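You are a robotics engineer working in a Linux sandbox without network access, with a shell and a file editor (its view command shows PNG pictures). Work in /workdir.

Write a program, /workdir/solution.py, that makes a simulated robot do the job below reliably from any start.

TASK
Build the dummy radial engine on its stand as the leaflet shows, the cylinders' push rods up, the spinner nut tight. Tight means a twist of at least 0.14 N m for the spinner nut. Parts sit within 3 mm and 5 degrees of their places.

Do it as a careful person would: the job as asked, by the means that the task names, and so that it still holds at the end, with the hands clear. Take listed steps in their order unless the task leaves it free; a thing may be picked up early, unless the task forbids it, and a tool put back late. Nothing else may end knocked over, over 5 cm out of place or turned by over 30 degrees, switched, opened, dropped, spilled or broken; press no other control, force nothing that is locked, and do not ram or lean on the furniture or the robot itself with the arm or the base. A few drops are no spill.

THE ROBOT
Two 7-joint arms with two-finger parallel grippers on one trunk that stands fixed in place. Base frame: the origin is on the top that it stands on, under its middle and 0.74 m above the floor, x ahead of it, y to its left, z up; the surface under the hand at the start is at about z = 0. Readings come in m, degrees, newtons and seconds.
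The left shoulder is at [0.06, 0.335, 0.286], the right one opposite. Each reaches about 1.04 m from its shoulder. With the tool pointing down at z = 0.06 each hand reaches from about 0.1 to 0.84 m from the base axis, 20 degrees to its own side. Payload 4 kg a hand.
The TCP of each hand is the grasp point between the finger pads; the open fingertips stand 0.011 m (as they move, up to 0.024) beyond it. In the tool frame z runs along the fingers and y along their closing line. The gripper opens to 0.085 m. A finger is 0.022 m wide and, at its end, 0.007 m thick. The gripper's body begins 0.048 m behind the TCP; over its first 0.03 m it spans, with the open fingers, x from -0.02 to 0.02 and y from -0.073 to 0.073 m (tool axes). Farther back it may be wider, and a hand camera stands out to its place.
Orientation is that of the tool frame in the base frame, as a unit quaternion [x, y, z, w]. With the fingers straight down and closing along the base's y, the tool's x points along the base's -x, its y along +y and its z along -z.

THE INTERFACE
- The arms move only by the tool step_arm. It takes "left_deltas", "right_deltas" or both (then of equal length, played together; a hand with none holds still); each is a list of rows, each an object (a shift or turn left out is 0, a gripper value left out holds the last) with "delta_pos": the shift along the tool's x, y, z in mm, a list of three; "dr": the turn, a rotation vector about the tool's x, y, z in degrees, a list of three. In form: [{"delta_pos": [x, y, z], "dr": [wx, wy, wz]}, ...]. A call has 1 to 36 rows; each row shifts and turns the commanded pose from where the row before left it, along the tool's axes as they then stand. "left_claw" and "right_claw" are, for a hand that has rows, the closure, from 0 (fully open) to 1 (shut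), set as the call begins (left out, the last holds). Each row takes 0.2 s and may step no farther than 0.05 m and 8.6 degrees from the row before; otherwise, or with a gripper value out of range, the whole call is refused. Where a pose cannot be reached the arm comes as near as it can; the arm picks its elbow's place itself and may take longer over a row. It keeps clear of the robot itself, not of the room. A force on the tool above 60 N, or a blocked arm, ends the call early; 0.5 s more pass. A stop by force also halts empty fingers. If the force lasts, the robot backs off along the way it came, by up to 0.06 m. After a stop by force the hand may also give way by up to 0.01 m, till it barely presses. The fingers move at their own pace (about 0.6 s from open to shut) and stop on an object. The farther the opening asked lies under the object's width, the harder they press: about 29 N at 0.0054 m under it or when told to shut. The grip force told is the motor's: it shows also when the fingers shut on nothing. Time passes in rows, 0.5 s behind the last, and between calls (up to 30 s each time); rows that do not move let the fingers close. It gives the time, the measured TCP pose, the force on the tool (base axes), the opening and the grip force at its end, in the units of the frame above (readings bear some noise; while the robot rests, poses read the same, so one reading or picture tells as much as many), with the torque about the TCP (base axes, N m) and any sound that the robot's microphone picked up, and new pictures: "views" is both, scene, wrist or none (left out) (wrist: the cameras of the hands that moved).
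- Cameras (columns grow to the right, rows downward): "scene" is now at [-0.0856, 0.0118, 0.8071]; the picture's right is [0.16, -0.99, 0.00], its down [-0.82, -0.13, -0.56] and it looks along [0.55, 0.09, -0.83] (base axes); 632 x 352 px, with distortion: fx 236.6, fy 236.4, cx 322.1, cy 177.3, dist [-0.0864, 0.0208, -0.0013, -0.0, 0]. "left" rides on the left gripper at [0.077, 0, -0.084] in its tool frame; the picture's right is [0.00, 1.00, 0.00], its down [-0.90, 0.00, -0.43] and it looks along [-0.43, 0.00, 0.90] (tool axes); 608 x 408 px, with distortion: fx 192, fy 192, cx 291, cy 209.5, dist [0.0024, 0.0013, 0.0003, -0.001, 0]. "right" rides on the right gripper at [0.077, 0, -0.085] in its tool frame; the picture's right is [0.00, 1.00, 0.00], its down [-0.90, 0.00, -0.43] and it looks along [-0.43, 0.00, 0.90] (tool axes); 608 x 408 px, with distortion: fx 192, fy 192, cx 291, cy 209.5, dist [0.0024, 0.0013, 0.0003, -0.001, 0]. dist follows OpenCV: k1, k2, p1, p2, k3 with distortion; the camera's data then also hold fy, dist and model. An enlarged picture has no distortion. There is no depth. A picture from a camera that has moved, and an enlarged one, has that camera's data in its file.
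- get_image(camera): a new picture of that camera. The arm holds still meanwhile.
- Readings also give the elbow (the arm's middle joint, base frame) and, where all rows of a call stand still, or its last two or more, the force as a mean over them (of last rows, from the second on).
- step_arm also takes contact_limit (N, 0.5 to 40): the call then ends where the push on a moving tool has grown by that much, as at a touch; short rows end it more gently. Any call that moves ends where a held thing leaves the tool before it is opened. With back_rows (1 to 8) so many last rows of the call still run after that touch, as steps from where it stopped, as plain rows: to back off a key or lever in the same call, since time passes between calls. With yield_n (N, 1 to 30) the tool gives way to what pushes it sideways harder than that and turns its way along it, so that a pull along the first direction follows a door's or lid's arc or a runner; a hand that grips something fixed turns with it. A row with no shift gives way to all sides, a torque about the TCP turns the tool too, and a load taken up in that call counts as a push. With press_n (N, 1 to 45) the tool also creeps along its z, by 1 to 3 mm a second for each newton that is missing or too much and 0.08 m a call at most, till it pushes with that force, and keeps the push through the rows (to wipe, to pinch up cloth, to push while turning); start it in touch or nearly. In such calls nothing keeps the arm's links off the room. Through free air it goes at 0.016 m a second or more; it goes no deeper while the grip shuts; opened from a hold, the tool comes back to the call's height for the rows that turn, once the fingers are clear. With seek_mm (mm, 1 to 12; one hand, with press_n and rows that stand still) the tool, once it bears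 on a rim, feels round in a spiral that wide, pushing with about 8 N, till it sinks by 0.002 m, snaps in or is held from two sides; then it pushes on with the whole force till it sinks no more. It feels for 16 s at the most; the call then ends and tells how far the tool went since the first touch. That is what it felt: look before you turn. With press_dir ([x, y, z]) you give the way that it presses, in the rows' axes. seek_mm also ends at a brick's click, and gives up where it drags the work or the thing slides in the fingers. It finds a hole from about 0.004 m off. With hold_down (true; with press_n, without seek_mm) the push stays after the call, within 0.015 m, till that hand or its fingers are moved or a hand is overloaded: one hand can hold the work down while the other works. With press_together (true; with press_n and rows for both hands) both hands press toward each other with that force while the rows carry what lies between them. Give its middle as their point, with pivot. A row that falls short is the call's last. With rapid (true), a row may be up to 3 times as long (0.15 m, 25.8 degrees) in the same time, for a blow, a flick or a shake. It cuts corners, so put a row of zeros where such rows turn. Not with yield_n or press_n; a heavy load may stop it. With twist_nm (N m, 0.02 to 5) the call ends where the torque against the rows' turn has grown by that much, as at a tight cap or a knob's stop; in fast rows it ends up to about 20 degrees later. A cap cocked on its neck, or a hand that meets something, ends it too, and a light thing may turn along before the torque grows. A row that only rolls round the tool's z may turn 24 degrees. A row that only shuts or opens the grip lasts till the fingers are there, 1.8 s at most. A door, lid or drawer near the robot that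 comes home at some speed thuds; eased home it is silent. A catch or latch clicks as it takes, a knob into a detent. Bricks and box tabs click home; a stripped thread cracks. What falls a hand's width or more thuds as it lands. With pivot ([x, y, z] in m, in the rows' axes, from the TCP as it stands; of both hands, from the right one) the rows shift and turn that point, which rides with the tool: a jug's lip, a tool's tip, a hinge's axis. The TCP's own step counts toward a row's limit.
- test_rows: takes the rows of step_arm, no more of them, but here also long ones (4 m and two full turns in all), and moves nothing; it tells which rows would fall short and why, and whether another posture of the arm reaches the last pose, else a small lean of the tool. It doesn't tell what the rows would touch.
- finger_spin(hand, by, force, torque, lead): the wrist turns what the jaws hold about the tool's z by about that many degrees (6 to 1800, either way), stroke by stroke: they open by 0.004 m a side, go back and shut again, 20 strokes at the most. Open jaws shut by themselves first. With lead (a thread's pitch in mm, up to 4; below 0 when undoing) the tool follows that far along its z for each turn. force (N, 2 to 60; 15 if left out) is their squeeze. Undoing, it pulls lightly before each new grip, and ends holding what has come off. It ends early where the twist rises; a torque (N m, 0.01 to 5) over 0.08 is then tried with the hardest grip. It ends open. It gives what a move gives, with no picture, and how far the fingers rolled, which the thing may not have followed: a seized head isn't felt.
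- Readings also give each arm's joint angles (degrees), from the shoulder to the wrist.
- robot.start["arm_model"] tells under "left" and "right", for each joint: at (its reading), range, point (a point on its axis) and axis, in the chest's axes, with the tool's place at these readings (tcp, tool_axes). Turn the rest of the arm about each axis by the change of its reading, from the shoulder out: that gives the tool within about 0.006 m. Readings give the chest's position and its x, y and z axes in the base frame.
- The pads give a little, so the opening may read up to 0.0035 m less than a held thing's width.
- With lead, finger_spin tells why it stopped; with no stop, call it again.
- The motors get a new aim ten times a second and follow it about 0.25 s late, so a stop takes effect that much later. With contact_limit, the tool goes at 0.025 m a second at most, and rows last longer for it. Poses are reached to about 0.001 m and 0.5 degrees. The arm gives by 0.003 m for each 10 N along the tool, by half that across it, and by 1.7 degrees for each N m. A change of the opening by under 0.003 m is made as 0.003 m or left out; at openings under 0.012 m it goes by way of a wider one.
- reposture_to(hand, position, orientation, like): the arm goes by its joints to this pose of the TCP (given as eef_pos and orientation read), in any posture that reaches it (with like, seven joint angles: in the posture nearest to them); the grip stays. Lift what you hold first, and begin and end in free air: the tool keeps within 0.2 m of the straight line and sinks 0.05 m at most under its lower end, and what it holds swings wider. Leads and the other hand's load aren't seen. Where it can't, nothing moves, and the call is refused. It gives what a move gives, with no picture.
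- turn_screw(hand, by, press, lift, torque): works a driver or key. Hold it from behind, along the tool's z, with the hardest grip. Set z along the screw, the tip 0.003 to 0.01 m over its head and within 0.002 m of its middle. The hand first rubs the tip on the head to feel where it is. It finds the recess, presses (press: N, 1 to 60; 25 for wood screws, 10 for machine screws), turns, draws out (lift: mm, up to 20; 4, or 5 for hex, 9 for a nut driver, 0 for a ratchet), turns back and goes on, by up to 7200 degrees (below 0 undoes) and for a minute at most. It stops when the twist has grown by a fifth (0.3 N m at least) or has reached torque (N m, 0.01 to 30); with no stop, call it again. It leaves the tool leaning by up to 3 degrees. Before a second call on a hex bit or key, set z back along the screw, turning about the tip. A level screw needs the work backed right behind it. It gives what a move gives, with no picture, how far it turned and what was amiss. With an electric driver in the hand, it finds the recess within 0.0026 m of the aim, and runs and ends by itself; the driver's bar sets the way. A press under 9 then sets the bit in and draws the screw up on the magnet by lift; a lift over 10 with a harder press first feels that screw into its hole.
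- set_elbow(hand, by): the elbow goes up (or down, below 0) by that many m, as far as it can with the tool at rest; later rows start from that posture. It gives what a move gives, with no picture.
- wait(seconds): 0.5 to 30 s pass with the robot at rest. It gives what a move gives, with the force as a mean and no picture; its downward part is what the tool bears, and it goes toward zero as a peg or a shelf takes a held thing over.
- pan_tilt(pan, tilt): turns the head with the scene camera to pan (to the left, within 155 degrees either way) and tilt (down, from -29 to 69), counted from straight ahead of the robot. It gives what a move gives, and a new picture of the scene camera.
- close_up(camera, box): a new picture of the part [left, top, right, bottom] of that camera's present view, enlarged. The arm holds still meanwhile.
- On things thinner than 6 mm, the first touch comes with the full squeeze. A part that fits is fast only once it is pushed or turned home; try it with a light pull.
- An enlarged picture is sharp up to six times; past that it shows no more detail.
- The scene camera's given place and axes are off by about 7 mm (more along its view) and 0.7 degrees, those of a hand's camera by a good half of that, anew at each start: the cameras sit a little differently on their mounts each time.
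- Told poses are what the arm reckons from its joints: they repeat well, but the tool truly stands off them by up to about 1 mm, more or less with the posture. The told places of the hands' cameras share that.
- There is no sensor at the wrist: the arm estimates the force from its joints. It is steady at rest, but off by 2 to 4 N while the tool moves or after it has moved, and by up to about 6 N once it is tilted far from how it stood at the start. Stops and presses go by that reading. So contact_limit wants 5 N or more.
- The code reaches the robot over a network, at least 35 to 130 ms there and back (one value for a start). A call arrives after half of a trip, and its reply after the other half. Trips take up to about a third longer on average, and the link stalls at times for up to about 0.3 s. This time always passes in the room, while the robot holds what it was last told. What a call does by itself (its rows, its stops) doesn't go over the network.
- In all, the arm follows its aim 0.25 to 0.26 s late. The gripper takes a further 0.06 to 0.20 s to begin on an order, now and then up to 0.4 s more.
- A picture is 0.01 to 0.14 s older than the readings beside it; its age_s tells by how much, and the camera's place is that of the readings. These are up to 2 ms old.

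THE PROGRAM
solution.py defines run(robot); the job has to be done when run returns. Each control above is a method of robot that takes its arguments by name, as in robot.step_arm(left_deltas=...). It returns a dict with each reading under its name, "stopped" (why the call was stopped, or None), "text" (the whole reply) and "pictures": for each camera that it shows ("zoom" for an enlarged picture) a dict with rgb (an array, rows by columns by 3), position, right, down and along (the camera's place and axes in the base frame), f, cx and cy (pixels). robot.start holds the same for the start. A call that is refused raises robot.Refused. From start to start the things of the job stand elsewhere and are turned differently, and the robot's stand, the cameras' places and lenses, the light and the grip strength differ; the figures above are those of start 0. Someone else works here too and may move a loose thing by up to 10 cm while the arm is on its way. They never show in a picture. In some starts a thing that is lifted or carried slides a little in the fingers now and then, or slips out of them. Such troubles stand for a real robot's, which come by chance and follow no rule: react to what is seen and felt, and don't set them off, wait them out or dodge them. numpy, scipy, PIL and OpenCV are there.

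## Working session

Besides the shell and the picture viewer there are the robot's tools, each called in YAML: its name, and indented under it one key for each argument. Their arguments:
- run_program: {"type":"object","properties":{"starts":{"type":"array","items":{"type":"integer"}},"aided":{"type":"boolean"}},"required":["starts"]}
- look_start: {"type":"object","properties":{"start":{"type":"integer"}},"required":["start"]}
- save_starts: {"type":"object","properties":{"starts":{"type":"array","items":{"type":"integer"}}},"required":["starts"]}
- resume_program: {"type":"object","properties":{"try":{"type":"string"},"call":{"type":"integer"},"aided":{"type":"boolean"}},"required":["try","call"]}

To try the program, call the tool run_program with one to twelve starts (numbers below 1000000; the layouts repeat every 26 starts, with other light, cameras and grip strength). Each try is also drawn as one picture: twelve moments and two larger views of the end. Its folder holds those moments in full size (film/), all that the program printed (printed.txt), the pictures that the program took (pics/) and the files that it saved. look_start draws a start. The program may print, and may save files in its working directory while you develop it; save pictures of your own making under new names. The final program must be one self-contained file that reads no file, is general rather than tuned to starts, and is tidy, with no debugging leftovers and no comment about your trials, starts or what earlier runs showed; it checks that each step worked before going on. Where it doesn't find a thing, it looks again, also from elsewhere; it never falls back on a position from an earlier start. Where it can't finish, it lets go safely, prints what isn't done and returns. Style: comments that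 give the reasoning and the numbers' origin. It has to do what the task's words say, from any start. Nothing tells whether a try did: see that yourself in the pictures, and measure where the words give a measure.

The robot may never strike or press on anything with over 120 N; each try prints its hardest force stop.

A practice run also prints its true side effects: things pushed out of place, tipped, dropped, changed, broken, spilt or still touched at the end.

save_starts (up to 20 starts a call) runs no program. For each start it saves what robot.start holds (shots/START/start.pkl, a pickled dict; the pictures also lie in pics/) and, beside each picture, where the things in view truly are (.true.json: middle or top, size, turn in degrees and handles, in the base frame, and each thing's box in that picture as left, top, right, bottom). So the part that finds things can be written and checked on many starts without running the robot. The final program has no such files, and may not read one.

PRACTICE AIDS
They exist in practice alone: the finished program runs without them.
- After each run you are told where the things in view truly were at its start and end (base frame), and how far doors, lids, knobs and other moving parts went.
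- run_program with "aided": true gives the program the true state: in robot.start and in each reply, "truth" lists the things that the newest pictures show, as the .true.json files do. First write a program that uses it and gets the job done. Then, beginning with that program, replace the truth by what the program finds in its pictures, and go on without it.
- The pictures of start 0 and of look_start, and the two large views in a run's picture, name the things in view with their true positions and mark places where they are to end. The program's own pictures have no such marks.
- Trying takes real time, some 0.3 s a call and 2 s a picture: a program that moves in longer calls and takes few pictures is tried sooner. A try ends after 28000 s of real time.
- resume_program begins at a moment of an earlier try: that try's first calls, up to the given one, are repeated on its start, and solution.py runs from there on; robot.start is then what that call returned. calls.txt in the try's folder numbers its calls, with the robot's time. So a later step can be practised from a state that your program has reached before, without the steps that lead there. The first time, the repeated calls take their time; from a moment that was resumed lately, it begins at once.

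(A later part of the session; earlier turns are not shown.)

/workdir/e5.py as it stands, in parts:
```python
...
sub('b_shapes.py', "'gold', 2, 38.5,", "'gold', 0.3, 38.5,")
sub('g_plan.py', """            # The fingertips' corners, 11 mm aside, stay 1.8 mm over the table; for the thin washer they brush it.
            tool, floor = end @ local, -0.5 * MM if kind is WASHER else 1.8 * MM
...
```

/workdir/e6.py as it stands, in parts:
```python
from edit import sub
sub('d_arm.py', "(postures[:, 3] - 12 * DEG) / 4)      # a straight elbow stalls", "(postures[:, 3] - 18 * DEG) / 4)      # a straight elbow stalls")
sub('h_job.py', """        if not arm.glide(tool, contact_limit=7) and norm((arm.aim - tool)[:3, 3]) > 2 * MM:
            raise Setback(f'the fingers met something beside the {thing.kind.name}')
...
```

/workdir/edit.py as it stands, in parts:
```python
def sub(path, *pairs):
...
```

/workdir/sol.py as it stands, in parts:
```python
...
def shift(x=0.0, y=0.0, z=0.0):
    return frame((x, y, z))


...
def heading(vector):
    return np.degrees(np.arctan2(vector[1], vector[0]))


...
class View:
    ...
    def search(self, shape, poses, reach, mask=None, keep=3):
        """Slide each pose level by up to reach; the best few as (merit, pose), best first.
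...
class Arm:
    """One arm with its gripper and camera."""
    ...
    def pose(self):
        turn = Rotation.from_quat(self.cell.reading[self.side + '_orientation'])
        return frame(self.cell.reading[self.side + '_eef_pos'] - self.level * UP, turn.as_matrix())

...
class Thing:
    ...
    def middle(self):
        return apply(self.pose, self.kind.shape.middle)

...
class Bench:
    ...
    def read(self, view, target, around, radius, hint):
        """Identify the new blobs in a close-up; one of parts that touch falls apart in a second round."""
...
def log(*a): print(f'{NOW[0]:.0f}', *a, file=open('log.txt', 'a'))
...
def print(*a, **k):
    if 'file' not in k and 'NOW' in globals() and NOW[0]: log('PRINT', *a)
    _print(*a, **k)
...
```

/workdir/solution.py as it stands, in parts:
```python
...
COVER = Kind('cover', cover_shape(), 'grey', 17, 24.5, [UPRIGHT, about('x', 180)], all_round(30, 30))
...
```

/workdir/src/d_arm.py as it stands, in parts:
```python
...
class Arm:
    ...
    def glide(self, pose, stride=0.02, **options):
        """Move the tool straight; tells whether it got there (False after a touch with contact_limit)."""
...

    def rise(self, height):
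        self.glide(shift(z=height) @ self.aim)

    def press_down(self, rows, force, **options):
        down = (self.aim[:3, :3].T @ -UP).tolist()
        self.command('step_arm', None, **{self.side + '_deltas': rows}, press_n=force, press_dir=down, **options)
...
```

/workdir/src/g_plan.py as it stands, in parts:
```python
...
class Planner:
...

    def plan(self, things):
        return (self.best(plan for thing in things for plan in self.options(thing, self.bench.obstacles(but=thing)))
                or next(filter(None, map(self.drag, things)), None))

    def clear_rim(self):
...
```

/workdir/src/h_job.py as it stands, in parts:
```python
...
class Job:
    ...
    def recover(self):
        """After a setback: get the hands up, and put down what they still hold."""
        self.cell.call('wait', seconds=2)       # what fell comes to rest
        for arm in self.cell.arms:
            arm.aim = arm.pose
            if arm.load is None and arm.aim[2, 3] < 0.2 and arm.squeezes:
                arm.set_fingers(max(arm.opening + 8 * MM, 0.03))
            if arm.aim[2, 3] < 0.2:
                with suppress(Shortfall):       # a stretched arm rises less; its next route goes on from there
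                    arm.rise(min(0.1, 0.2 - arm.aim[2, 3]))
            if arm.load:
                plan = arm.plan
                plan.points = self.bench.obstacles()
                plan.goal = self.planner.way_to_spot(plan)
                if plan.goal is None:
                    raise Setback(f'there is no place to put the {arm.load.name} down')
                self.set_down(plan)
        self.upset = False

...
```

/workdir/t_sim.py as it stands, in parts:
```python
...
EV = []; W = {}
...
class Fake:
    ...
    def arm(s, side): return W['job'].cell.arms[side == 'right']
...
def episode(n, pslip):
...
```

```bash
cd /workdir && grep "^16 " tmp/s2.txt; sed -n 30,140p t_sim.py; cat src/f_survey.py | sed -n 95,300p
```

```text
16 L16 FAIL no washer can be found and reached [] odd=1 n=18 t=449 cpu=17 | cyli+15F@0.67,0.32 cyli+0 cyli+0 cyli+0 cyli+0 cyli+0 cyli+15 cyli+30F@0.64,0.20 [moved cyli [0.92 0.34]] cyli+30F@0.63,0.20 cyli+0 cove+0 igni+0 driv+45 prop+0 sq14s wash+30 <left arm is at end of its reach.>
        T = s.arm(side).chain.forward(q[None])[0][0]
        s.r.update({side + '_joint angles': np.degrees(q), side + '_eef_pos': T[:3, 3], side + '_orientation': Rotation.from_matrix(T[:3, :3]).as_quat()})
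        return T
    def reply(s, **k): return {**s.r, 't': s.t, 'stopped': None, 'text': '', **k}
    def tick(s, side, dt, T):
        s.t += dt; arm = s.arm(side)
        if s.slip_at and arm.load and s.t > s.slip_at:
            s.slip_at = None; kind = arm.load; at = T @ arm.held; room = W['true']; h = at[2, 3]
            r = room.from_stand(at[:3, 3])
            if r < 0.1:
                if h < 0.09 and r < .045 or r < 0.006: return False       # on its way in
                EV.append('[ENGINE]'); return False
            if room.inside_table(at[:3, 3]) < 0: raise Lost(f'fell off ({kind.name})')
            for n in range(200):
                rest = kind.rests[s.rng.integers(len(kind.rests))] if h > 0.05 and s.rng.random() < .6 else kind.rests[0 if kind is NUT else -1 if kind is WASHER else 0]
                if kind is WASHER: rest = kind.rests[1]
                pose = kind.lying(about('z', s.rng.uniform(0, 360)) @ rest, at[:2, 3] + s.rng.normal(0, (0.2 if kind is NUT else 0.1) * h + n * .0003, 2))
                if free_place(kind, pose, W['things']): break
            W['things'].append(Thing(kind, pose, 2.3)); s.r[side + '_gripper_width'] = 0.0
            EV.append(f'[slip up={pose[2,2]:.1f} {pose[:2,3].round(2)}]'); return True
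    def reposture_to(s, hand, position, orientation, like):
        arm = s.arm(hand); q0 = arm.posture; T = frame(position, Rotation.from_quat(orientation).as_matrix())
        q = arm.chain.settle(np.radians(like)[None] + s.rng.normal(0, 1.5 * DEG, 7), T, 5)[0][0]
        for qq in np.linspace(q0, q, 11)[1:]:
            if s.tick(hand, (np.abs(q - q0).max() / DEG / 20 + .8) / 10, s.put(hand, qq)): return s.reply(stopped='the held thing left the tool')
        job = W['job']; p = job.plan
        if p and not arm.load and W['moves'] and p.thing.kind is not WASHER and s.rng.random() < 0.08:
            true = min(W['things'], key=lambda t: norm(t.middle - p.thing.middle), default=None)
            for _ in range(50 if true and true.kind is not WASHER else 0):
                pose = frame(about('z', s.rng.uniform(0, 360))[:3, 0] * s.rng.uniform(.03, .1) + true.middle) @ about('z', s.rng.uniform(-15, 15)) @ frame(-true.middle) @ true.pose
                mid = apply(pose, true.kind.shape.middle)
                if (free_place(true.kind, pose, [t for t in W['things'] if t is not true]) and W['true'].from_stand(mid) > .11 and W['true'].inside_table(mid) > .04 and W['true'].gap(mid) > .02):
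                    true.pose = pose; W['moves'] -= 1; EV.append(f'[moved {true.kind.name[:4]} {mid[:2].round(2)}]'); break
        return s.reply()
    def step_arm(s, **a):
        side = 'left' if 'left_deltas' in a else 'right'; arm = s.arm(side); q = arm.posture; T = arm.aim; p = W['job'].plan
        if side + '_claw' in a:
            w = 0.085 * (1 - a[side + '_claw']); s.t += .6
            if w == 0 and p and p.grasp:
                true = [t for t in W['things'] if norm(t.middle - p.thing.middle) < .005]
                if true:
                    W['things'].remove(true[0]); w = p.grasp.span
                    s.slip_at = s.t + s.rng.uniform(1, 8) if s.rng.random() < W['pslip'] else None
            s.r[side + '_gripper_width'] = w
        for row in a[side + '_deltas']:
            T = T @ nudge(np.r_[np.array(row.get('delta_pos', [0, 0, 0])) * MM, np.array(row.get('dr', [0, 0, 0])) * DEG])
            qq, ok = arm.chain.settle(q[None], T, 5)
            if not ok[0] or (qq[0] < arm.chain.low).any() or (qq[0] > arm.chain.high).any(): return s.reply(text='out of reach')
            q = qq[0]
            if s.tick(side, 0.5 if 'contact_limit' in a else 0.2, s.put(side, q)): return s.reply(stopped='the held thing left the tool')
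        s.t += .5
        return s.reply()
    def finger_spin(s, **a): s.t += 50; s.slip_at = None; return s.reply(stopped='twist', **{'fingers rolled': 3})
    def wait(s, seconds): s.t += seconds; return s.reply()
def survey(self, camera, around, radius, again=None):
    if isinstance(camera, Head): radius, sure = 0.9, False
    else: radius, sure = max(radius, .1), True
    near = lambda t: norm(t.middle - around) < radius
    same = lambda a, b: a.kind is b.kind and norm(a.pose - b.pose) < .01
    if sure: self.things = [t for t in self.things if t is not again and (not near(t) or any(same(t, u) for u in W['things']))]
    self.things += [Thing(t.kind, t.pose, 2.3, sure) for t in W['things'] if near(t) and not any(same(t, u) for u in self.things)]
    self.peg = W['peg']
Bench.survey = survey; Bench.refine_leaflet = lambda *a: None; Arm.look = lambda *a: None; Head.align = lambda *a: None
def calibrate(self, engine, guess):
    poses = [self.pose_to_see(guess[:3, 3] + .02 * UP, .3, turn, 30) for turn in range(0, 360, 30)]
    poses = [p for p in poses if len(self.postures_for([p]))]
    if not poses: raise Setback('no cal')
    self.travel([poses[W['rng'].integers(len(poses))]]); return guess
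Arm.calibrate = calibrate
Job.measure_load = Job.is_seated = lambda *a: True
def propeller_turn(self, arm):
    turn, W['turn'] = W.get('turn', 0), 0
    return turn
Job.propeller_turn = propeller_turn
_square = Job.square_up
def square_up(self, arm):
    W['turn'] = W['rng'].uniform(-90, 90); t = self.cell.robot.t
    try: _square(self, arm); EV.append(f'sq{self.cell.robot.t - t:.0f}s')
    except Setback as e: EV.append(f'<SQUARE {e}>'); raise
Job.square_up = square_up
_route = Arm.route
def route(self, *a, **k):
    t0 = time.process_time(); path = _route(self, *a, **k); dt = time.process_time() - t0
    if dt > 3: EV.append(f'(route {dt:.0f}s)')
    return path
Arm.route = route
_let = Job.let_go
def let_go(self, arm, *a):
    p = arm.plan
    if self.bench.things and self.bench.things[-1].pose is p.goal[0]: W['things'].append(Thing(p.thing.kind, p.goal[0], 2.3))
    _let(arm, *a)
Job.let_go = let_go
_drag = Job.drag
def drag(self, plan):
    min(W['things'], key=lambda t: norm(t.middle - plan.thing.middle)).pose = plan.goal[0]; _drag(self, plan)
Job.drag = drag
def episode(n, pslip):
    k = n % 26; rng = np.random.default_rng(n); EV.clear()
    robot = Fake(k, rng); cell = Cell(robot); p, table, bounds = ST[k]; things, lf = true_things(k)
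    stand = frame(p - [.002, 0, 0]) @ about('z', round(heading(table[:3, 1]) / 5) * 5); table = about('z', heading(stand[:3, 0]) - 90)
    leaflet = frame(np.r_[lf['centre'][:2], 0]) @ about('z', lf['yaw'] + 180) @ shift(y=.0965)
    b = np.array(bounds); y = stand[:3, 3] @ table[:3, 1]; b[:, 1] = y - .25, y + .65
    W.update(true=Room(stand, leaflet, table, b), things=things, rng=rng, moves=2, pslip=pslip, peg=[(PEG, frame(t.pose[:3, 3] * [1, 1, 0])) for t in things if t.kind is WASHER])
    b = b.copy(); b[1, 1] = max(y + rng.uniform(.622, .657), *(a.chain.points[1] @ table[:3, 1] + .095 for a in cell.arms)); b[0, 1] += rng.uniform(-.022, .007)
    cell.room = Room(stand, leaflet @ shift(*rng.normal(0, .003, 2)), table, b)
    for a in cell.arms: a.random = np.random.default_rng(n)
    job = W['job'] = Job(cell); t0 = time.process_time()
    try: job.build(); job.withdraw(); res = 'ok'
    except Lost as e: res = f'LOST {e}'
    except (Setback, Unfinished) as e:
        res = f'FAIL {e} ' + str([(t.middle[:2].round(3).tolist(), round(t.pose[2, 2], 1), round(heading(t.pose[:3, 0]))) for t in things if t.kind is job.bench.due]).replace('np.float64', '')
    count, labels, stats, centres = cv2.connectedComponentsWithStats(closed)
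    places, found = view.on_level(centres, 0.012), []
    thickness = cv2.distanceTransform(closed, cv2.DIST_L2, 3)
    for k in range(1, count):
        scale = view.scale(places[k])
        if (stats[k, cv2.CC_STAT_AREA] > max(least_area * scale ** 2, 8)
                and thickness[labels == k].max() > 2.5 * MM * scale):
            found.append((labels == k, places[k], stats[k, 2:4].max() / scale))
    return found


def wrong_way_up(view, kind, pose):
    """Whether the picture belies a cylinder's pose, whose outline is nearly the same when it is upside down.

    Push rods on top answer with a merit of 0.45 to 0.7, bare fins with about 0.2.
    """
    if kind is not CYLINDER or abs(pose[2, 2]) < 0.95:
        return False
    if pose[2, 2] > 0:
        return any(merit < 0.33 for merit, _ in view.search(PUSH_RODS, [pose], 1 * MM))
    righted = kind.lying(about('z', heading(pose[:3, 0])), apply(pose, kind.shape.middle))
    return any(merit > 0.45 for merit, _ in view.search(PUSH_RODS, [righted], 2 * MM))


def match(view, kind, rest, blob, place, reach):
    """The best fit of a part that rests so near a place: (how well it explains the blob, thing).

    A thing's merit adds up its edges' response, its silhouette's contrast and the share of edges
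    that agree. True parts reach 1.6 to 2.5, other things about 1.4.
    """
    shape, on_peg = kind.shape, kind is WASHER and rest[2, 3] > 0.01
    mask = view.colours['blue'] if on_peg else ~view.colours['table']
    is_round = kind not in (CYLINDER, PROPELLER) and abs(rest[2, 2]) > 0.95
    turns = [0] if is_round else range(0, 180, 3) if kind is PROPELLER else range(0, 360, 5)
    poses = [frame(place * [1, 1, 0]) @ about('z', turn) @ rest for turn in turns]
    fits = [(0, None)]
    for _, pose in view.search(shape, poses, reach, mask):
        pose, share = view.refine(shape, pose, (2, 2, 0, 0, 0, 0 if is_round else 5))
        body = view.silhouette(shape, pose) > 0
        explained = (body & blob).sum() / max(1, (mask & blob).sum())
        coloured = view.colours[kind.colour][body].sum() > 0.3 * view.standing_out(shape, pose).sum()
        if explained > 0.2 and coloured and not wrong_way_up(view, kind, pose):
            fits += [(merit + share + min(explained, 0.9) - 0.2 * on_peg, Thing(kind, pose, merit + share))
                     for merit, _ in view.search(shape, [pose], 0, mask)]
    return max(fits, key=lambda fit: fit[0])


def identify(view, blob, kinds, hint=None):
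    """The part and the pose that best explain a blob; None if nothing fits. hint: a thing seen there before."""
    fits = [(0, None)]
    if hint and view.silhouette(hint.kind.shape, hint.pose)[blob].any():
        score, thing = match(view, hint.kind, frame(hint.middle * [-1, -1, 0]) @ hint.pose, blob, hint.middle, 0.01)
        # Where two looks agree, a poor view will do: from low down the flat faces mirror the table.
        if thing and hint.sure and norm(thing.middle - hint.middle) < 6 * MM:
            score, thing.merit = score + 0.35, thing.merit + 0.2
        fits.append((score, thing))
    for usual in True, False:
        for kind in kinds:
            colour = view.colours[kind.colour] & blob
            patches = blobs(view, colour, 80 * MM ** 2)
            if not patches or colour.sum() < 0.25 * blob.sum() * (kind is not WASHER):
                continue
            v, u = np.nonzero(colour)
            place, size = view.on_level([u.mean(), v.mean()], 0.012), max(patch[2] for patch in patches)
            reach = np.clip(abs(size / 2 - kind.shape.radius) + 6 * MM, 8 * MM + kind.shape.radius / 5, 0.05)
            for rest in kind.rests[:kind.usual] if usual else kind.rests[kind.usual:]:
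                score, thing = match(view, kind, rest, blob, place, reach)
                # A part lies in an unusual way only after a fall, so that has to fit clearly better.
                fits.append((score - 0.15 * (not usual), thing))
        if max(fit[0] for fit in fits) > 2.9:
            break
    RIVALS[:] = [(f[1].kind.name[:3], float(round(f[0], 2))) for f in sorted(fits, key=lambda item: -item[0])[:3] if f[1]]  # DEV
    thing = max(fits, key=lambda fit: fit[0])[1]
    return thing if thing and thing.merit > 1.5 else None


def grown(mask, pixels):
    return cv2.dilate(mask.astype(np.uint8), np.ones((2 * int(pixels) + 3,) * 2, np.uint8)) > 0


class Bench:
    """What lies on the table and what sits on the engine."""

    def __init__(self, cell):
        self.cell, self.room = cell, cell.room
        self.things, self.fitted = [], []
        self.peg = []               # the (shape, pose) of the washer's holder, once it has been seen
        self.strangers = []         # the (place, outline) of blobs that no part explains

    @property
    def due(self):
        return STEPS[len(self.fitted)]

    def loose(self, kind):
        return [thing for thing in self.things if thing.kind is kind and thing.sure]

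    def complete(self):
        """Whether all parts that are still to be fitted have been found."""
        rest = STEPS[len(self.fitted):]
        return all(len(self.loose(kind)) >= rest.count(kind) for kind in rest)

    def engine(self):
        return [(STAND, self.room.stand)] + [(part.kind.shape, part.pose) for part in self.fitted]

    def engine_shape(self):
        local = inv(self.room.stand)
        return Shape([apply(local @ pose, solid) for shape, pose in self.engine() for solid in shape.solids],
                     spacing=2.5 * MM)

    def obstacles(self, but=None):
        """Points on all that the hand must not touch."""
        items = [(thing.kind.shape, thing.pose) for thing in self.things if thing is not but]
        items += self.engine() + [(FOOT, self.room.stand)] + self.peg
        return np.vstack([apply(pose, shape.cloud) for shape, pose in items])

    def open_table(self, view):
        """The mask of the table's top as far as nothing but loose parts can hide it."""
        pixels = np.stack(np.meshgrid(*map(np.arange, view.size)), -1)
        green = view.colours['table'] & (self.room.inside_table(view.on_level(pixels, 0)) > -0.03)
        green, top = cv2.morphologyEx(green.astype(np.uint8), cv2.MORPH_OPEN, np.ones((5, 5), np.uint8)), view.blank()
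        if green.any():
            cv2.fillConvexPoly(top, cv2.convexHull(cv2.findNonZero(green)), 1)
        hidden = grown(top == 0, 1) | self.cell.robot_in(view)
        for shape, pose in self.engine() + [(FOOT, self.room.stand), (LEAFLET, self.room.leaflet)]:
            hidden |= grown(view.silhouette(shape, pose), (8 if shape is LEAFLET else 3) * MM * view.scale(pose[:3, 3]))
        return ~hidden

    def unexplained(self, view, open_table):
        """Blobs on the table that no known thing accounts for."""
        known = view.blank() > 0
        for shape, pose in self.peg:
            known |= grown(view.silhouette(shape, pose), 2) & ~view.colours['blue']
        for thing in self.things:
            known |= grown(view.silhouette(thing.kind.shape, thing.pose), 4 * MM * view.scale(thing.middle))
        found = blobs(view, open_table & ~view.colours['table'] & ~known)
        # No part but the propeller is 0.1 m long, but a grey one (500 mm2 or more) may have rolled against what is.
        big = [mask for mask, _, size in found if size > 0.1 and view.colours['wood'][mask].mean() < 0.3]
        found += [blob for mask in big for blob in blobs(view, mask & view.colours['grey'], 400 * MM ** 2)]
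        return [blob for blob in found if blob[2] < 0.3]

    def survey(self, camera, around, radius, again=None):
        """Bring the things near a point up to date: forget those that are gone, identify what is new.

        again: a known thing that is to be made out anew.
        """
        whole = camera.look()
        open_table = self.open_table(whole)
        for thing in [thing for thing in self.things if norm(thing.middle - around) < radius]:
            body = whole.standing_out(thing.kind.shape, thing.pose) > 0
            bare = (body & open_table & whole.colours['table']).sum() > 0.45 * body.sum()
            # Only a hand's camera is exact enough to miss a thing, and not by a sliver of it at the picture's edge.
            if thing is again or bare and whole.tool is not None and whole.shows(thing.middle):
                self.things.remove(thing)
                if thing is not again: log('gone', thing.kind.name, thing.middle.round(3))  # DEV
        queue = sorted((blob[1:] for blob in self.unexplained(whole, open_table) if norm(blob[1] - around) < radius),
                       key=lambda blob: norm(blob[0] - around))
        log_survey(self, whole, open_table, queue)  # DEV
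        while queue:
            place, size = queue.pop(0)
            view = camera.look(place, max(0.16, 2 * size, 0.6 * norm(place - whole.eye)))
            self.read(view, place, around, radius, again)
            queue = [blob for blob in queue if not view.frames(*blob)]

    def read(self, view, target, around, radius, hint):
        """Identify the new blobs in a close-up; one of parts that touch falls apart in a second round."""
        open_table, tried = self.open_table(view), []
        view.screens.append((PLATE, self.room.stand))
        while fresh := [blob for blob in self.unexplained(view, open_table) if norm(blob[1] - around) < radius
                        and (view.frames(*blob[1:]) or norm(blob[1] - target) < 0.03)
                        and all(norm(blob[1] - place) > 5 * MM for place in tried)]:
            blob, place, _ = min(fresh, key=lambda blob: norm(blob[1] - target))
            tried.append(place)
            thing = identify(view, blob, dict.fromkeys(STEPS[len(self.fitted):]), hint)
            log_found(view, blob, thing, hint)  # DEV
            self.strangers = [old for old in self.strangers if norm(old[0] - place) > 0.03]
            if thing is None:
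                self.strangers.append((place, view.on_level(np.argwhere(blob)[::10, ::-1], 0.012)))
                continue
            # Only a hand's camera is exact. A part may pass for another with a merit up to 1.9, or 2.2 if half hidden.
            aimed_at = hint is not None and norm(thing.middle - hint.middle) < 0.03
            half_hidden = (grown(blob, 0) & ~open_table).any()
            thing.sure = view.tool is not None and (thing.merit > (2.2 if half_hidden else 1.9) or aimed_at)
            same = [old for old in self.things if norm(old.middle - thing.middle) < 0.024]
            if thing.sure or not any(old.sure for old in same):
                self.things = [old for old in self.things if old not in same] + [thing]
            if thing.sure and thing.kind is WASHER and thing.pose[2, 3] > 0.01:
                self.peg = [(PEG, frame(thing.pose[:3, 3] * [1, 1, 0]))]

    def refine_leaflet(self, view):
        """A calibrated hand camera places the leaflet better than the head does."""
        mask = np.where(self.cell.robot_in(view), 0.5, ~view.colours['table'])
        for mm, degrees in (12, 2), (4, 0.7):
            poses = [self.room.leaflet @ shift(x * mm * MM, y * mm * MM) @ about('z', turn * degrees)
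                     for x, y, turn in product(range(-2, 3), repeat=3)]
            for merit, pose in view.search(LEAFLET, poses, 0, mask, keep=1):
                log('leaflet', round(merit, 2), fmt(inv(self.room.leaflet) @ pose))  # DEV
                if merit > 1:
                    self.room.leaflet = pose
```

```bash
cd /workdir && sed -n 140,160p t_sim.py; cat > tmp/dbg16.py <<'E'
import sys; sys.argv = ['x', '0', '-1', '0']
exec(open('/workdir/t_sim.py').read())
_c = Arm.command
def command(self, *a, **k):
    try: return _c(self, *a, **k)
    except Shortfall:
        traceback.print_stack(limit=5); print(np.degrees(self.posture).round(), self.aim[:3, 3], np.degrees(self.chain.low), np.degrees(self.chain.high)); raise
Arm.command = command
episode(16, 0)
E
PYTHONPATH=. python tmp/dbg16.py 2>&1 | tail -20 | cut -c1-200
```

```text
        res = f'FAIL {e} ' + str([(t.middle[:2].round(3).tolist(), round(t.pose[2, 2], 1), round(heading(t.pose[:3, 0]))) for t in things if t.kind is job.bench.due]).replace('np.float64', '')
    except Exception: res = 'CRASH ' + traceback.format_exc()
    odd = sum(e[0] == '<' and 'slipped' not in e for e in EV)
    return f'{n} L{k} {res} odd={odd} n={len(EV)} t={robot.t:.0f} cpu={time.process_time() - t0:.0f} | ' + ' '.join(EV)
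if __name__ == '__main__':
    for n in range(int(sys.argv[1]), int(sys.argv[2])): print(episode(n, float(sys.argv[3]) if len(sys.argv) > 3 else 0), flush=True)
Traceback (most recent call last):
  File "/workdir/tmp/dbg16.py", line 2, in <module>
    exec(open('/workdir/t_sim.py').read())
    ~~~~^^^^^^^^^^^^^^^^^^^^^^^^^^^^^^^^^^
  File "<string>", line 4, in <module>
  File "/workdir/sol.py", line 17, in <module>
    import cv2
ModuleNotFoundError: No module named 'cv2'
```

```bash
cd /workdir && cp tmp/dbg16.py dbg16.py && sed -i 's/^episode(16, 0)/print(episode(16, 0))/' dbg16.py && python dbg16.py 2>&1 | tail -20 | cut -c1-260
```

```text
  File "/workdir/sol.py", line 2080, in advance
    return self.fit(plan)
  File "/workdir/sol.py", line 2040, in fit
    arm.rise(max(0.03, CARRY_HEIGHT + 0.01 - arm.aim[2, 3]))
  File "/workdir/sol.py", line 890, in rise
    self.glide(shift(z=height) @ self.aim)
  File "/workdir/sol.py", line 869, in glide
    if not self.command('step_arm', piece[-1], **{self.side + '_deltas': rows}, **options):
  File "/workdir/dbg16.py", line 7, in command
    traceback.print_stack(limit=5); print(np.degrees(self.posture).round(), self.aim[:3, 3], np.degrees(self.chain.low), np.degrees(self.chain.high)); raise
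[  39.   55.   60.   59.  -41.  116. -170.] [0.49164934 0.15914256 0.22503961] [-175. -126. -175.    2. -175.    6. -175.] [175. 126. 175. 145. 175. 117. 175.]
16 L16 FAIL no washer can be found and reached [] odd=1 n=18 t=449 cpu=16 | cyli+15F@0.67,0.32 cyli+0 cyli+0 cyli+0 cyli+0 cyli+0 cyli+15 cyli+30F@0.64,0.20 [moved cyli [0.92 0.34]] cyli+30F@0.63,0.20 cyli+0 cove+0 igni+0 driv+45 prop+0 sq14s wash+30 <left arm
```

```bash
cd /workdir && cat tmp/slips.py | head -30; python - <<'E'
import glob,re,numpy as np
for f in sorted(glob.glob('runs/0[3-5]*_start*/log.txt')):
    L=open(f).read().split('\n'); shut=None; plan=''; last=''
    for i,l in enumerate(L):
        if ' PLAN ' in l: plan=re.sub(r'\s+',' ',l)
        if ' shut z' in l: shut=int(l.split()[0]); w=re.search(r'w=(\S+)',l).group(1); last='shut'
        if ' held ' in l and '!' not in l: last='held'
        if 'slipped out' in l and 'PRINT' in l and shut is not None:
            m=re.search(r'PLAN (.*?) (left|right).*leans (\[.*?\]).*?(fetch)?\s*$',plan)
            tool=re.search(r'! (\w+)',L[i-1]); 
            print(f.split('/')[1], m.group(1), m.group(3), m.group(4) or '', 'dt',int(l.split()[0])-shut, last, tool and tool.group(1))
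E
```

```text
import sys, glob, cv2, json, numpy as np
# the last two pictures before each wait, by the order of the picture calls
cases=[('043_start341',391),('043_start341',426),('043_start341',450),('043_start343',386),('043_start343',447),('044_start350',86),('044_start350',482),('044_start350',506),('044_start353',354),('044_start353',382),('044_start360',381),('044_start361',92)]
ims=[]
for r,c in cases:
    calls=[l.split() for l in open(f'runs/{r}/calls.txt') if l[0].isdigit()]
    pc=[int(x[0]) for x in calls if x[3] in('get_image','close_up','pan_tilt')]
    fs=[f for f in sorted(glob.glob(f'runs/{r}/pics/*.png')) if '000_' not in f]
    assert len(pc)==len(fs),(len(pc),len(fs))
    k=max(i for i,x in enumerate(pc) if x<c)
    for f in fs[k],fs[k+2]:
        j=json.load(open(f[:-3]+'json'))
        im=cv2.resize(cv2.imread(f),(225,151),interpolation=cv2.INTER_AREA)
        cv2.putText(im,r[-3:]+' '+f.split('/')[-1][:3]+' z%.2f'%j['along'][2],(3,14),0,.45,(0,255,255),1); ims.append(im)
cv2.imwrite('tmp/m.png',np.vstack([np.hstack(ims[i:i+6]) for i in range(0,len(ims),6)]))
033_start11 spinner nut [-30. 60.] fetch dt 8 shut reposture_to
033_start21 cover [15.]  dt 2 shut step_arm
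033_start21 cover [15.]  dt 7 shut reposture_to
033_start25 propeller [-0.]  dt 18 held reposture_to
033_start25 spinner nut [-45. 54.] fetch dt 4 shut reposture_to
034_start208 drive hub [15.]  dt 5 shut reposture_to
035_start238 cylinder [0.]  dt 2 shut step_arm
035_start247 ignition ring [30.]  dt 1 shut step_arm
035_start253 spinner nut [-30. 60.] fetch dt 14 shut step_arm
035_start259 spinner nut [30. 21.] fetch dt 1 shut step_arm
042_start1014 spinner nut [-0. -0.] fetch dt 3 shut reposture_to
042_start1035 spinner nut [0.]  dt 1 shut step_arm
045_start358 spinner nut [0. 0.] fetch dt 5 shut reposture_to
046_start362 drive hub [15.]  dt 5 shut reposture_to
046_start363 cylinder [30.] fetch dt 2 shut step_arm
046_start363 cylinder [45. 45.] fetch dt 2 shut step_arm
046_start371 spinner nut [-0. 9.] fetch dt 1 shut step_arm
046_start371 spinner nut [0. 0.] fetch dt 6 shut step_arm
046_start371 spinner nut [-45. 54.] fetch dt 4 shut reposture_to
046_start372 cylinder [0.]  dt 3 shut reposture_to
046_start383 cylinder [30.] fetch dt 9 shut reposture_to
048_start383 spinner nut [-45. 54.] fetch dt 8 shut reposture_to
048_start383 spinner nut [-30. 60.] fetch dt 3 shut reposture_to
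050_start392 cylinder [0.]  dt 4 shut reposture_to
050_start392 cylinder [-30. 60.] fetch dt 4 shut reposture_to
050_start392 ignition ring [15.]  dt 2 shut step_arm
050_start393 cover [0.]  dt 2 shut step_arm
050_start394 washer [30.]  dt 22 shut None
050_start397 spinner nut [ 60. -39.] fetch dt 2 shut step_arm
050_start398 spinner nut [-30. 60.] fetch dt 3 shut step_arm
050_start398 washer [30.]  dt 8 shut reposture_to
050_start398 washer [0.] fetch dt 1 shut step_arm
050_start398 washer [0.] fetch dt 1 shut step_arm
050_start401 cover [15.]  dt 1 shut step_arm
051_start394 washer [45.] fetch dt 31 shut None
053_start410 ignition ring [15.]  dt 2 held None
053_start410 ignition ring [-0.]  dt 4 shut step_arm
```

```bash
cd /workdir && cat > e7.py <<'E'
from edit import sub
sub('d_arm.py', """    def rise(self, height):
        self.glide(shift(z=height) @ self.aim)
""", """    def rise(self, height):
        \"\"\"An arm at the end of its reach rises less; its next route goes on from there.\"\"\"
        with suppress(Shortfall):
            self.glide(shift(z=height) @ self.aim)
""")
sub('h_job.py', """                with suppress(Shortfall):       # a stretched arm rises less; its next route goes on from there
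                    arm.rise(min(0.1, 0.2 - arm.aim[2, 3]))
""", """                arm.rise(min(0.1, 0.2 - arm.aim[2, 3]))
""")
E
python e7.py && ./build.sh && (timeout 560 python t_sim.py 16 17 0 > tmp/s0.txt 2>&1; timeout 500 python t_sim.py 26 45 0.08 > tmp/s1.txt 2>&1 &  timeout 520 python t_sim.py 45 65 0.08 > tmp/s2.txt 2>&1; wait); cat tmp/s0.txt tmp/s1.txt tmp/s2.txt | cut -d'|' -f1 | cut -c1-200; cat tmp/s0.txt tmp/s1.txt tmp/s2.txt | grep -o "<[^>]*>" | sort | uniq -c
```

```text
16 L16 ok odd=0 n=23 t=737 cpu=23 
26 L0 ok odd=0 n=26 t=716 cpu=22 
27 L1 ok odd=0 n=21 t=733 cpu=17 
28 L2 ok odd=0 n=21 t=684 cpu=14 
29 L3 ok odd=0 n=24 t=757 cpu=18 
30 L4 ok odd=0 n=26 t=861 cpu=33 
31 L5 ok odd=0 n=23 t=763 cpu=19 
45 L19 ok odd=0 n=27 t=858 cpu=37 
46 L20 ok odd=0 n=24 t=808 cpu=27 
47 L21 ok odd=0 n=23 t=770 cpu=19 
48 L22 ok odd=0 n=23 t=736 cpu=22 
49 L23 ok odd=0 n=24 t=712 cpu=23 
50 L24 ok odd=0 n=26 t=828 cpu=23 
51 L25 ok odd=0 n=23 t=759 cpu=18 
52 L0 ok odd=0 n=20 t=685 cpu=51 
53 L1 ok odd=0 n=23 t=725 cpu=16 
54 L2 ok odd=0 n=27 t=705 cpu=16 
55 L3 ok odd=0 n=22 t=735 cpu=18 
56 L4 ok odd=0 n=23 t=777 cpu=32 
57 L5 ok odd=0 n=23 t=774 cpu=20 
58 L6 ok odd=0 n=26 t=790 cpu=32 
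59 L7 ok odd=0 n=22 t=796 cpu=22 
60 L8 ok odd=0 n=19 t=745 cpu=21 
61 L9 ok odd=0 n=25 t=824 cpu=27 
62 L10 ok odd=0 n=22 t=768 cpu=26 
63 L11 ok odd=0 n=22 t=736 cpu=23 
      4 <cylinder slipped out.>
      1 <ignition ring slipped out.>
      1 <propeller slipped out.>
      1 <spinner nut slipped out.>
```

```bash
cd /workdir && cat > dbg16.py <<'E'
import sys, signal; N = int(sys.argv[1]); sys.argv = ['x', '0', '-1', '0']
exec(open('/workdir/t_sim.py').read())
def h(*a):
    print(' '.join(EV)); print([(t.kind.name[:4], t.middle[:2].round(3).tolist(), round(float(t.pose[2,2]),1), round(heading(t.pose[:3,0]))) for t in W['things']]); traceback.print_stack(limit=9); sys.exit()
signal.signal(signal.SIGALRM, h); signal.alarm(100)
print(episode(N, 0.08))
E
python dbg16.py 32 2>&1 | grep -v "^    " | cut -c1-900 & python dbg16.py 64 2>&1 | grep -v "^    " | cut -c1-900; wait
```

```text
64 L12 ok odd=0 n=37 t=909 cpu=33 | driv+0F@0.63,-0.18 [slip up=1.0 [ 0.63 -0.18]] <drive hub slipped out.> spin+15FLd@0.70,-0.22 cyli+0 [slip up=1.0 [ 0.32 -0.12]] <cylinder slipped out.> cyli+0 cyli+0 cyli+15 cyli-15 cyli-15 cyli+30F@0.30,-0.12 [moved cyli [ 0.21 -0.39]] cyli+15F@0.30,-0.13 [moved cyli [ 0.28 -0.32]] cyli+15 cyli+45F@0.29,-0.14 cyli+0 [slip up=0.0 [ 0.29 -0.2 ]] <cylinder slipped out.> cyli+0FL@0.25,-0.13 cyli-45F@0.29,-0.11 cyli+0 cove+15 igni+0 driv+0 prop+0 sq19s wash+0 spin-45F@0.63,-0.27 [slip up=-0.2 [ 0.63 -0.29]] <spinner nut slipped out.> spin-0FL@0.69,-0.22 spin+60F@0.69,-0.24 spin+0 sq19s
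  File "/workdir/sol.py", line 1622, in plan
  File "/workdir/sol.py", line 1586, in best
  File "/workdir/sol.py", line 1509, in way_to_spot
  File "/workdir/sol.py", line 770, in postures_for
  File "/workdir/sol.py", line 759, in follow
  File "/workdir/sol.py", line 747, in room_to_spare
  File "/workdir/sol.py", line 708, in balls
  File "/workdir/sol.py", line 618, in forward
  File "/workdir/dbg16.py", line 4, in h
cyli+0 cyli+0 cyli+0 cyli+0 cyli+15 cyli+15 cyli+15F@0.66,0.21 cyli+0 cove+15 [slip up=-1.0 [0.35 0.31]] <cover slipped out.>
[('igni', [0.328, 0.116], 1.0, 19), ('driv', [0.296, 0.209], 1.0, 81), ('prop', [0.622, 0.349], 1.0, -167), ('wash', [0.158, 0.314], 1.0, -157), ('spin', [0.146, 0.141], 0.0, -126), ('cove', [0.348, 0.307], -1.0, -76)]
```

```bash
cd /workdir && cat > e8.py <<'E'
from edit import sub
sub('g_plan.py', """    def plan(self, things):
        return (""", """    def plan(self, things):
        \"\"\"The best plan for one of some things. Quarter turns cannot right a cover that has fallen on its boss.\"\"\"
        things = [thing for thing in things if thing.upright or thing.kind is not COVER]
        return (""")
E
python e8.py && ./build.sh && python dbg16.py 32 2>&1 | grep -v "^    " | cut -c1-400; ./build.sh final && python tmp/lint.py; awk 'length>120' solution.py | wc -l; cp solution.py tmp/final_055.py; rm -rf tmp/src_055; cp -r src tmp/src_055; diff tmp/final_052.py solution.py
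```

```text
32 L6 FAIL no cover can be found and reached [([0.348, 0.307], (-1.0), -76)] odd=0 n=11 t=313 cpu=12 | cyli+0 cyli+0 cyli+0 cyli+0 cyli+15 cyli+15 cyli+15F@0.66,0.21 cyli+0 cove+15 [slip up=-1.0 [0.35 0.31]] <cover slipped out.>
unused def run
undefined set()
0
340c340
< RING = Kind('ignition ring', ring_shape(), 'gold', 2, 38.5, [UPRIGHT], all_round(16, 46))
---
> RING = Kind('ignition ring', ring_shape(), 'gold', 0.3, 38.5, [UPRIGHT], all_round(16, 46))
760c760
<                 least = np.minimum(least, (postures[:, 3] - 12 * DEG) / 4)      # a straight elbow stalls
---
>                 least = np.minimum(least, (postures[:, 3] - 18 * DEG) / 4)      # a straight elbow stalls
889c889,891
<         self.glide(shift(z=height) @ self.aim)
---
>         """An arm at the end of its reach rises less; its next route goes on from there."""
>         with suppress(Shortfall):
>             self.glide(shift(z=height) @ self.aim)
1385,1386c1387,1389
<             # The fingertips' corners, 11 mm aside, stay 1.8 mm over the table; for the thin washer they brush it.
<             tool, floor = end @ local, -0.5 * MM if kind is WASHER else 1.8 * MM
---
>             # The fingertips' corners, 11 mm aside, stay 1.8 mm over the table. Washer and ring have
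>             # only 3 and 6 mm of straight side, so for them the fingertips may brush it.
>             tool, floor = end @ local, -0.5 * MM if kind in (WASHER, RING) else 1.8 * MM
1607a1611,1612
>         """The best plan for one of some things. Quarter turns cannot right a cover that has fallen on its boss."""
>         things = [thing for thing in things if thing.upright or thing.kind is not COVER]
1775,1776c1780,1782
<         if not arm.glide(tool, contact_limit=7) and norm((arm.aim - tool)[:3, 3]) > 2 * MM:
<             raise Setback(f'the fingers met something beside the {thing.kind.name}')
---
>         arm.glide(tool, contact_limit=7)
>         if norm((arm.pose - tool)[:3, 3]) > 2 * MM:
>             raise Setback(f'the fingers did not get down beside the {thing.kind.name}')
2024,2025c2030
<                 with suppress(Shortfall):       # a stretched arm rises less; its next route goes on from there
<                     arm.rise(min(0.1, 0.2 - arm.aim[2, 3]))
---
>                 arm.rise(min(0.1, 0.2 - arm.aim[2, 3]))
```

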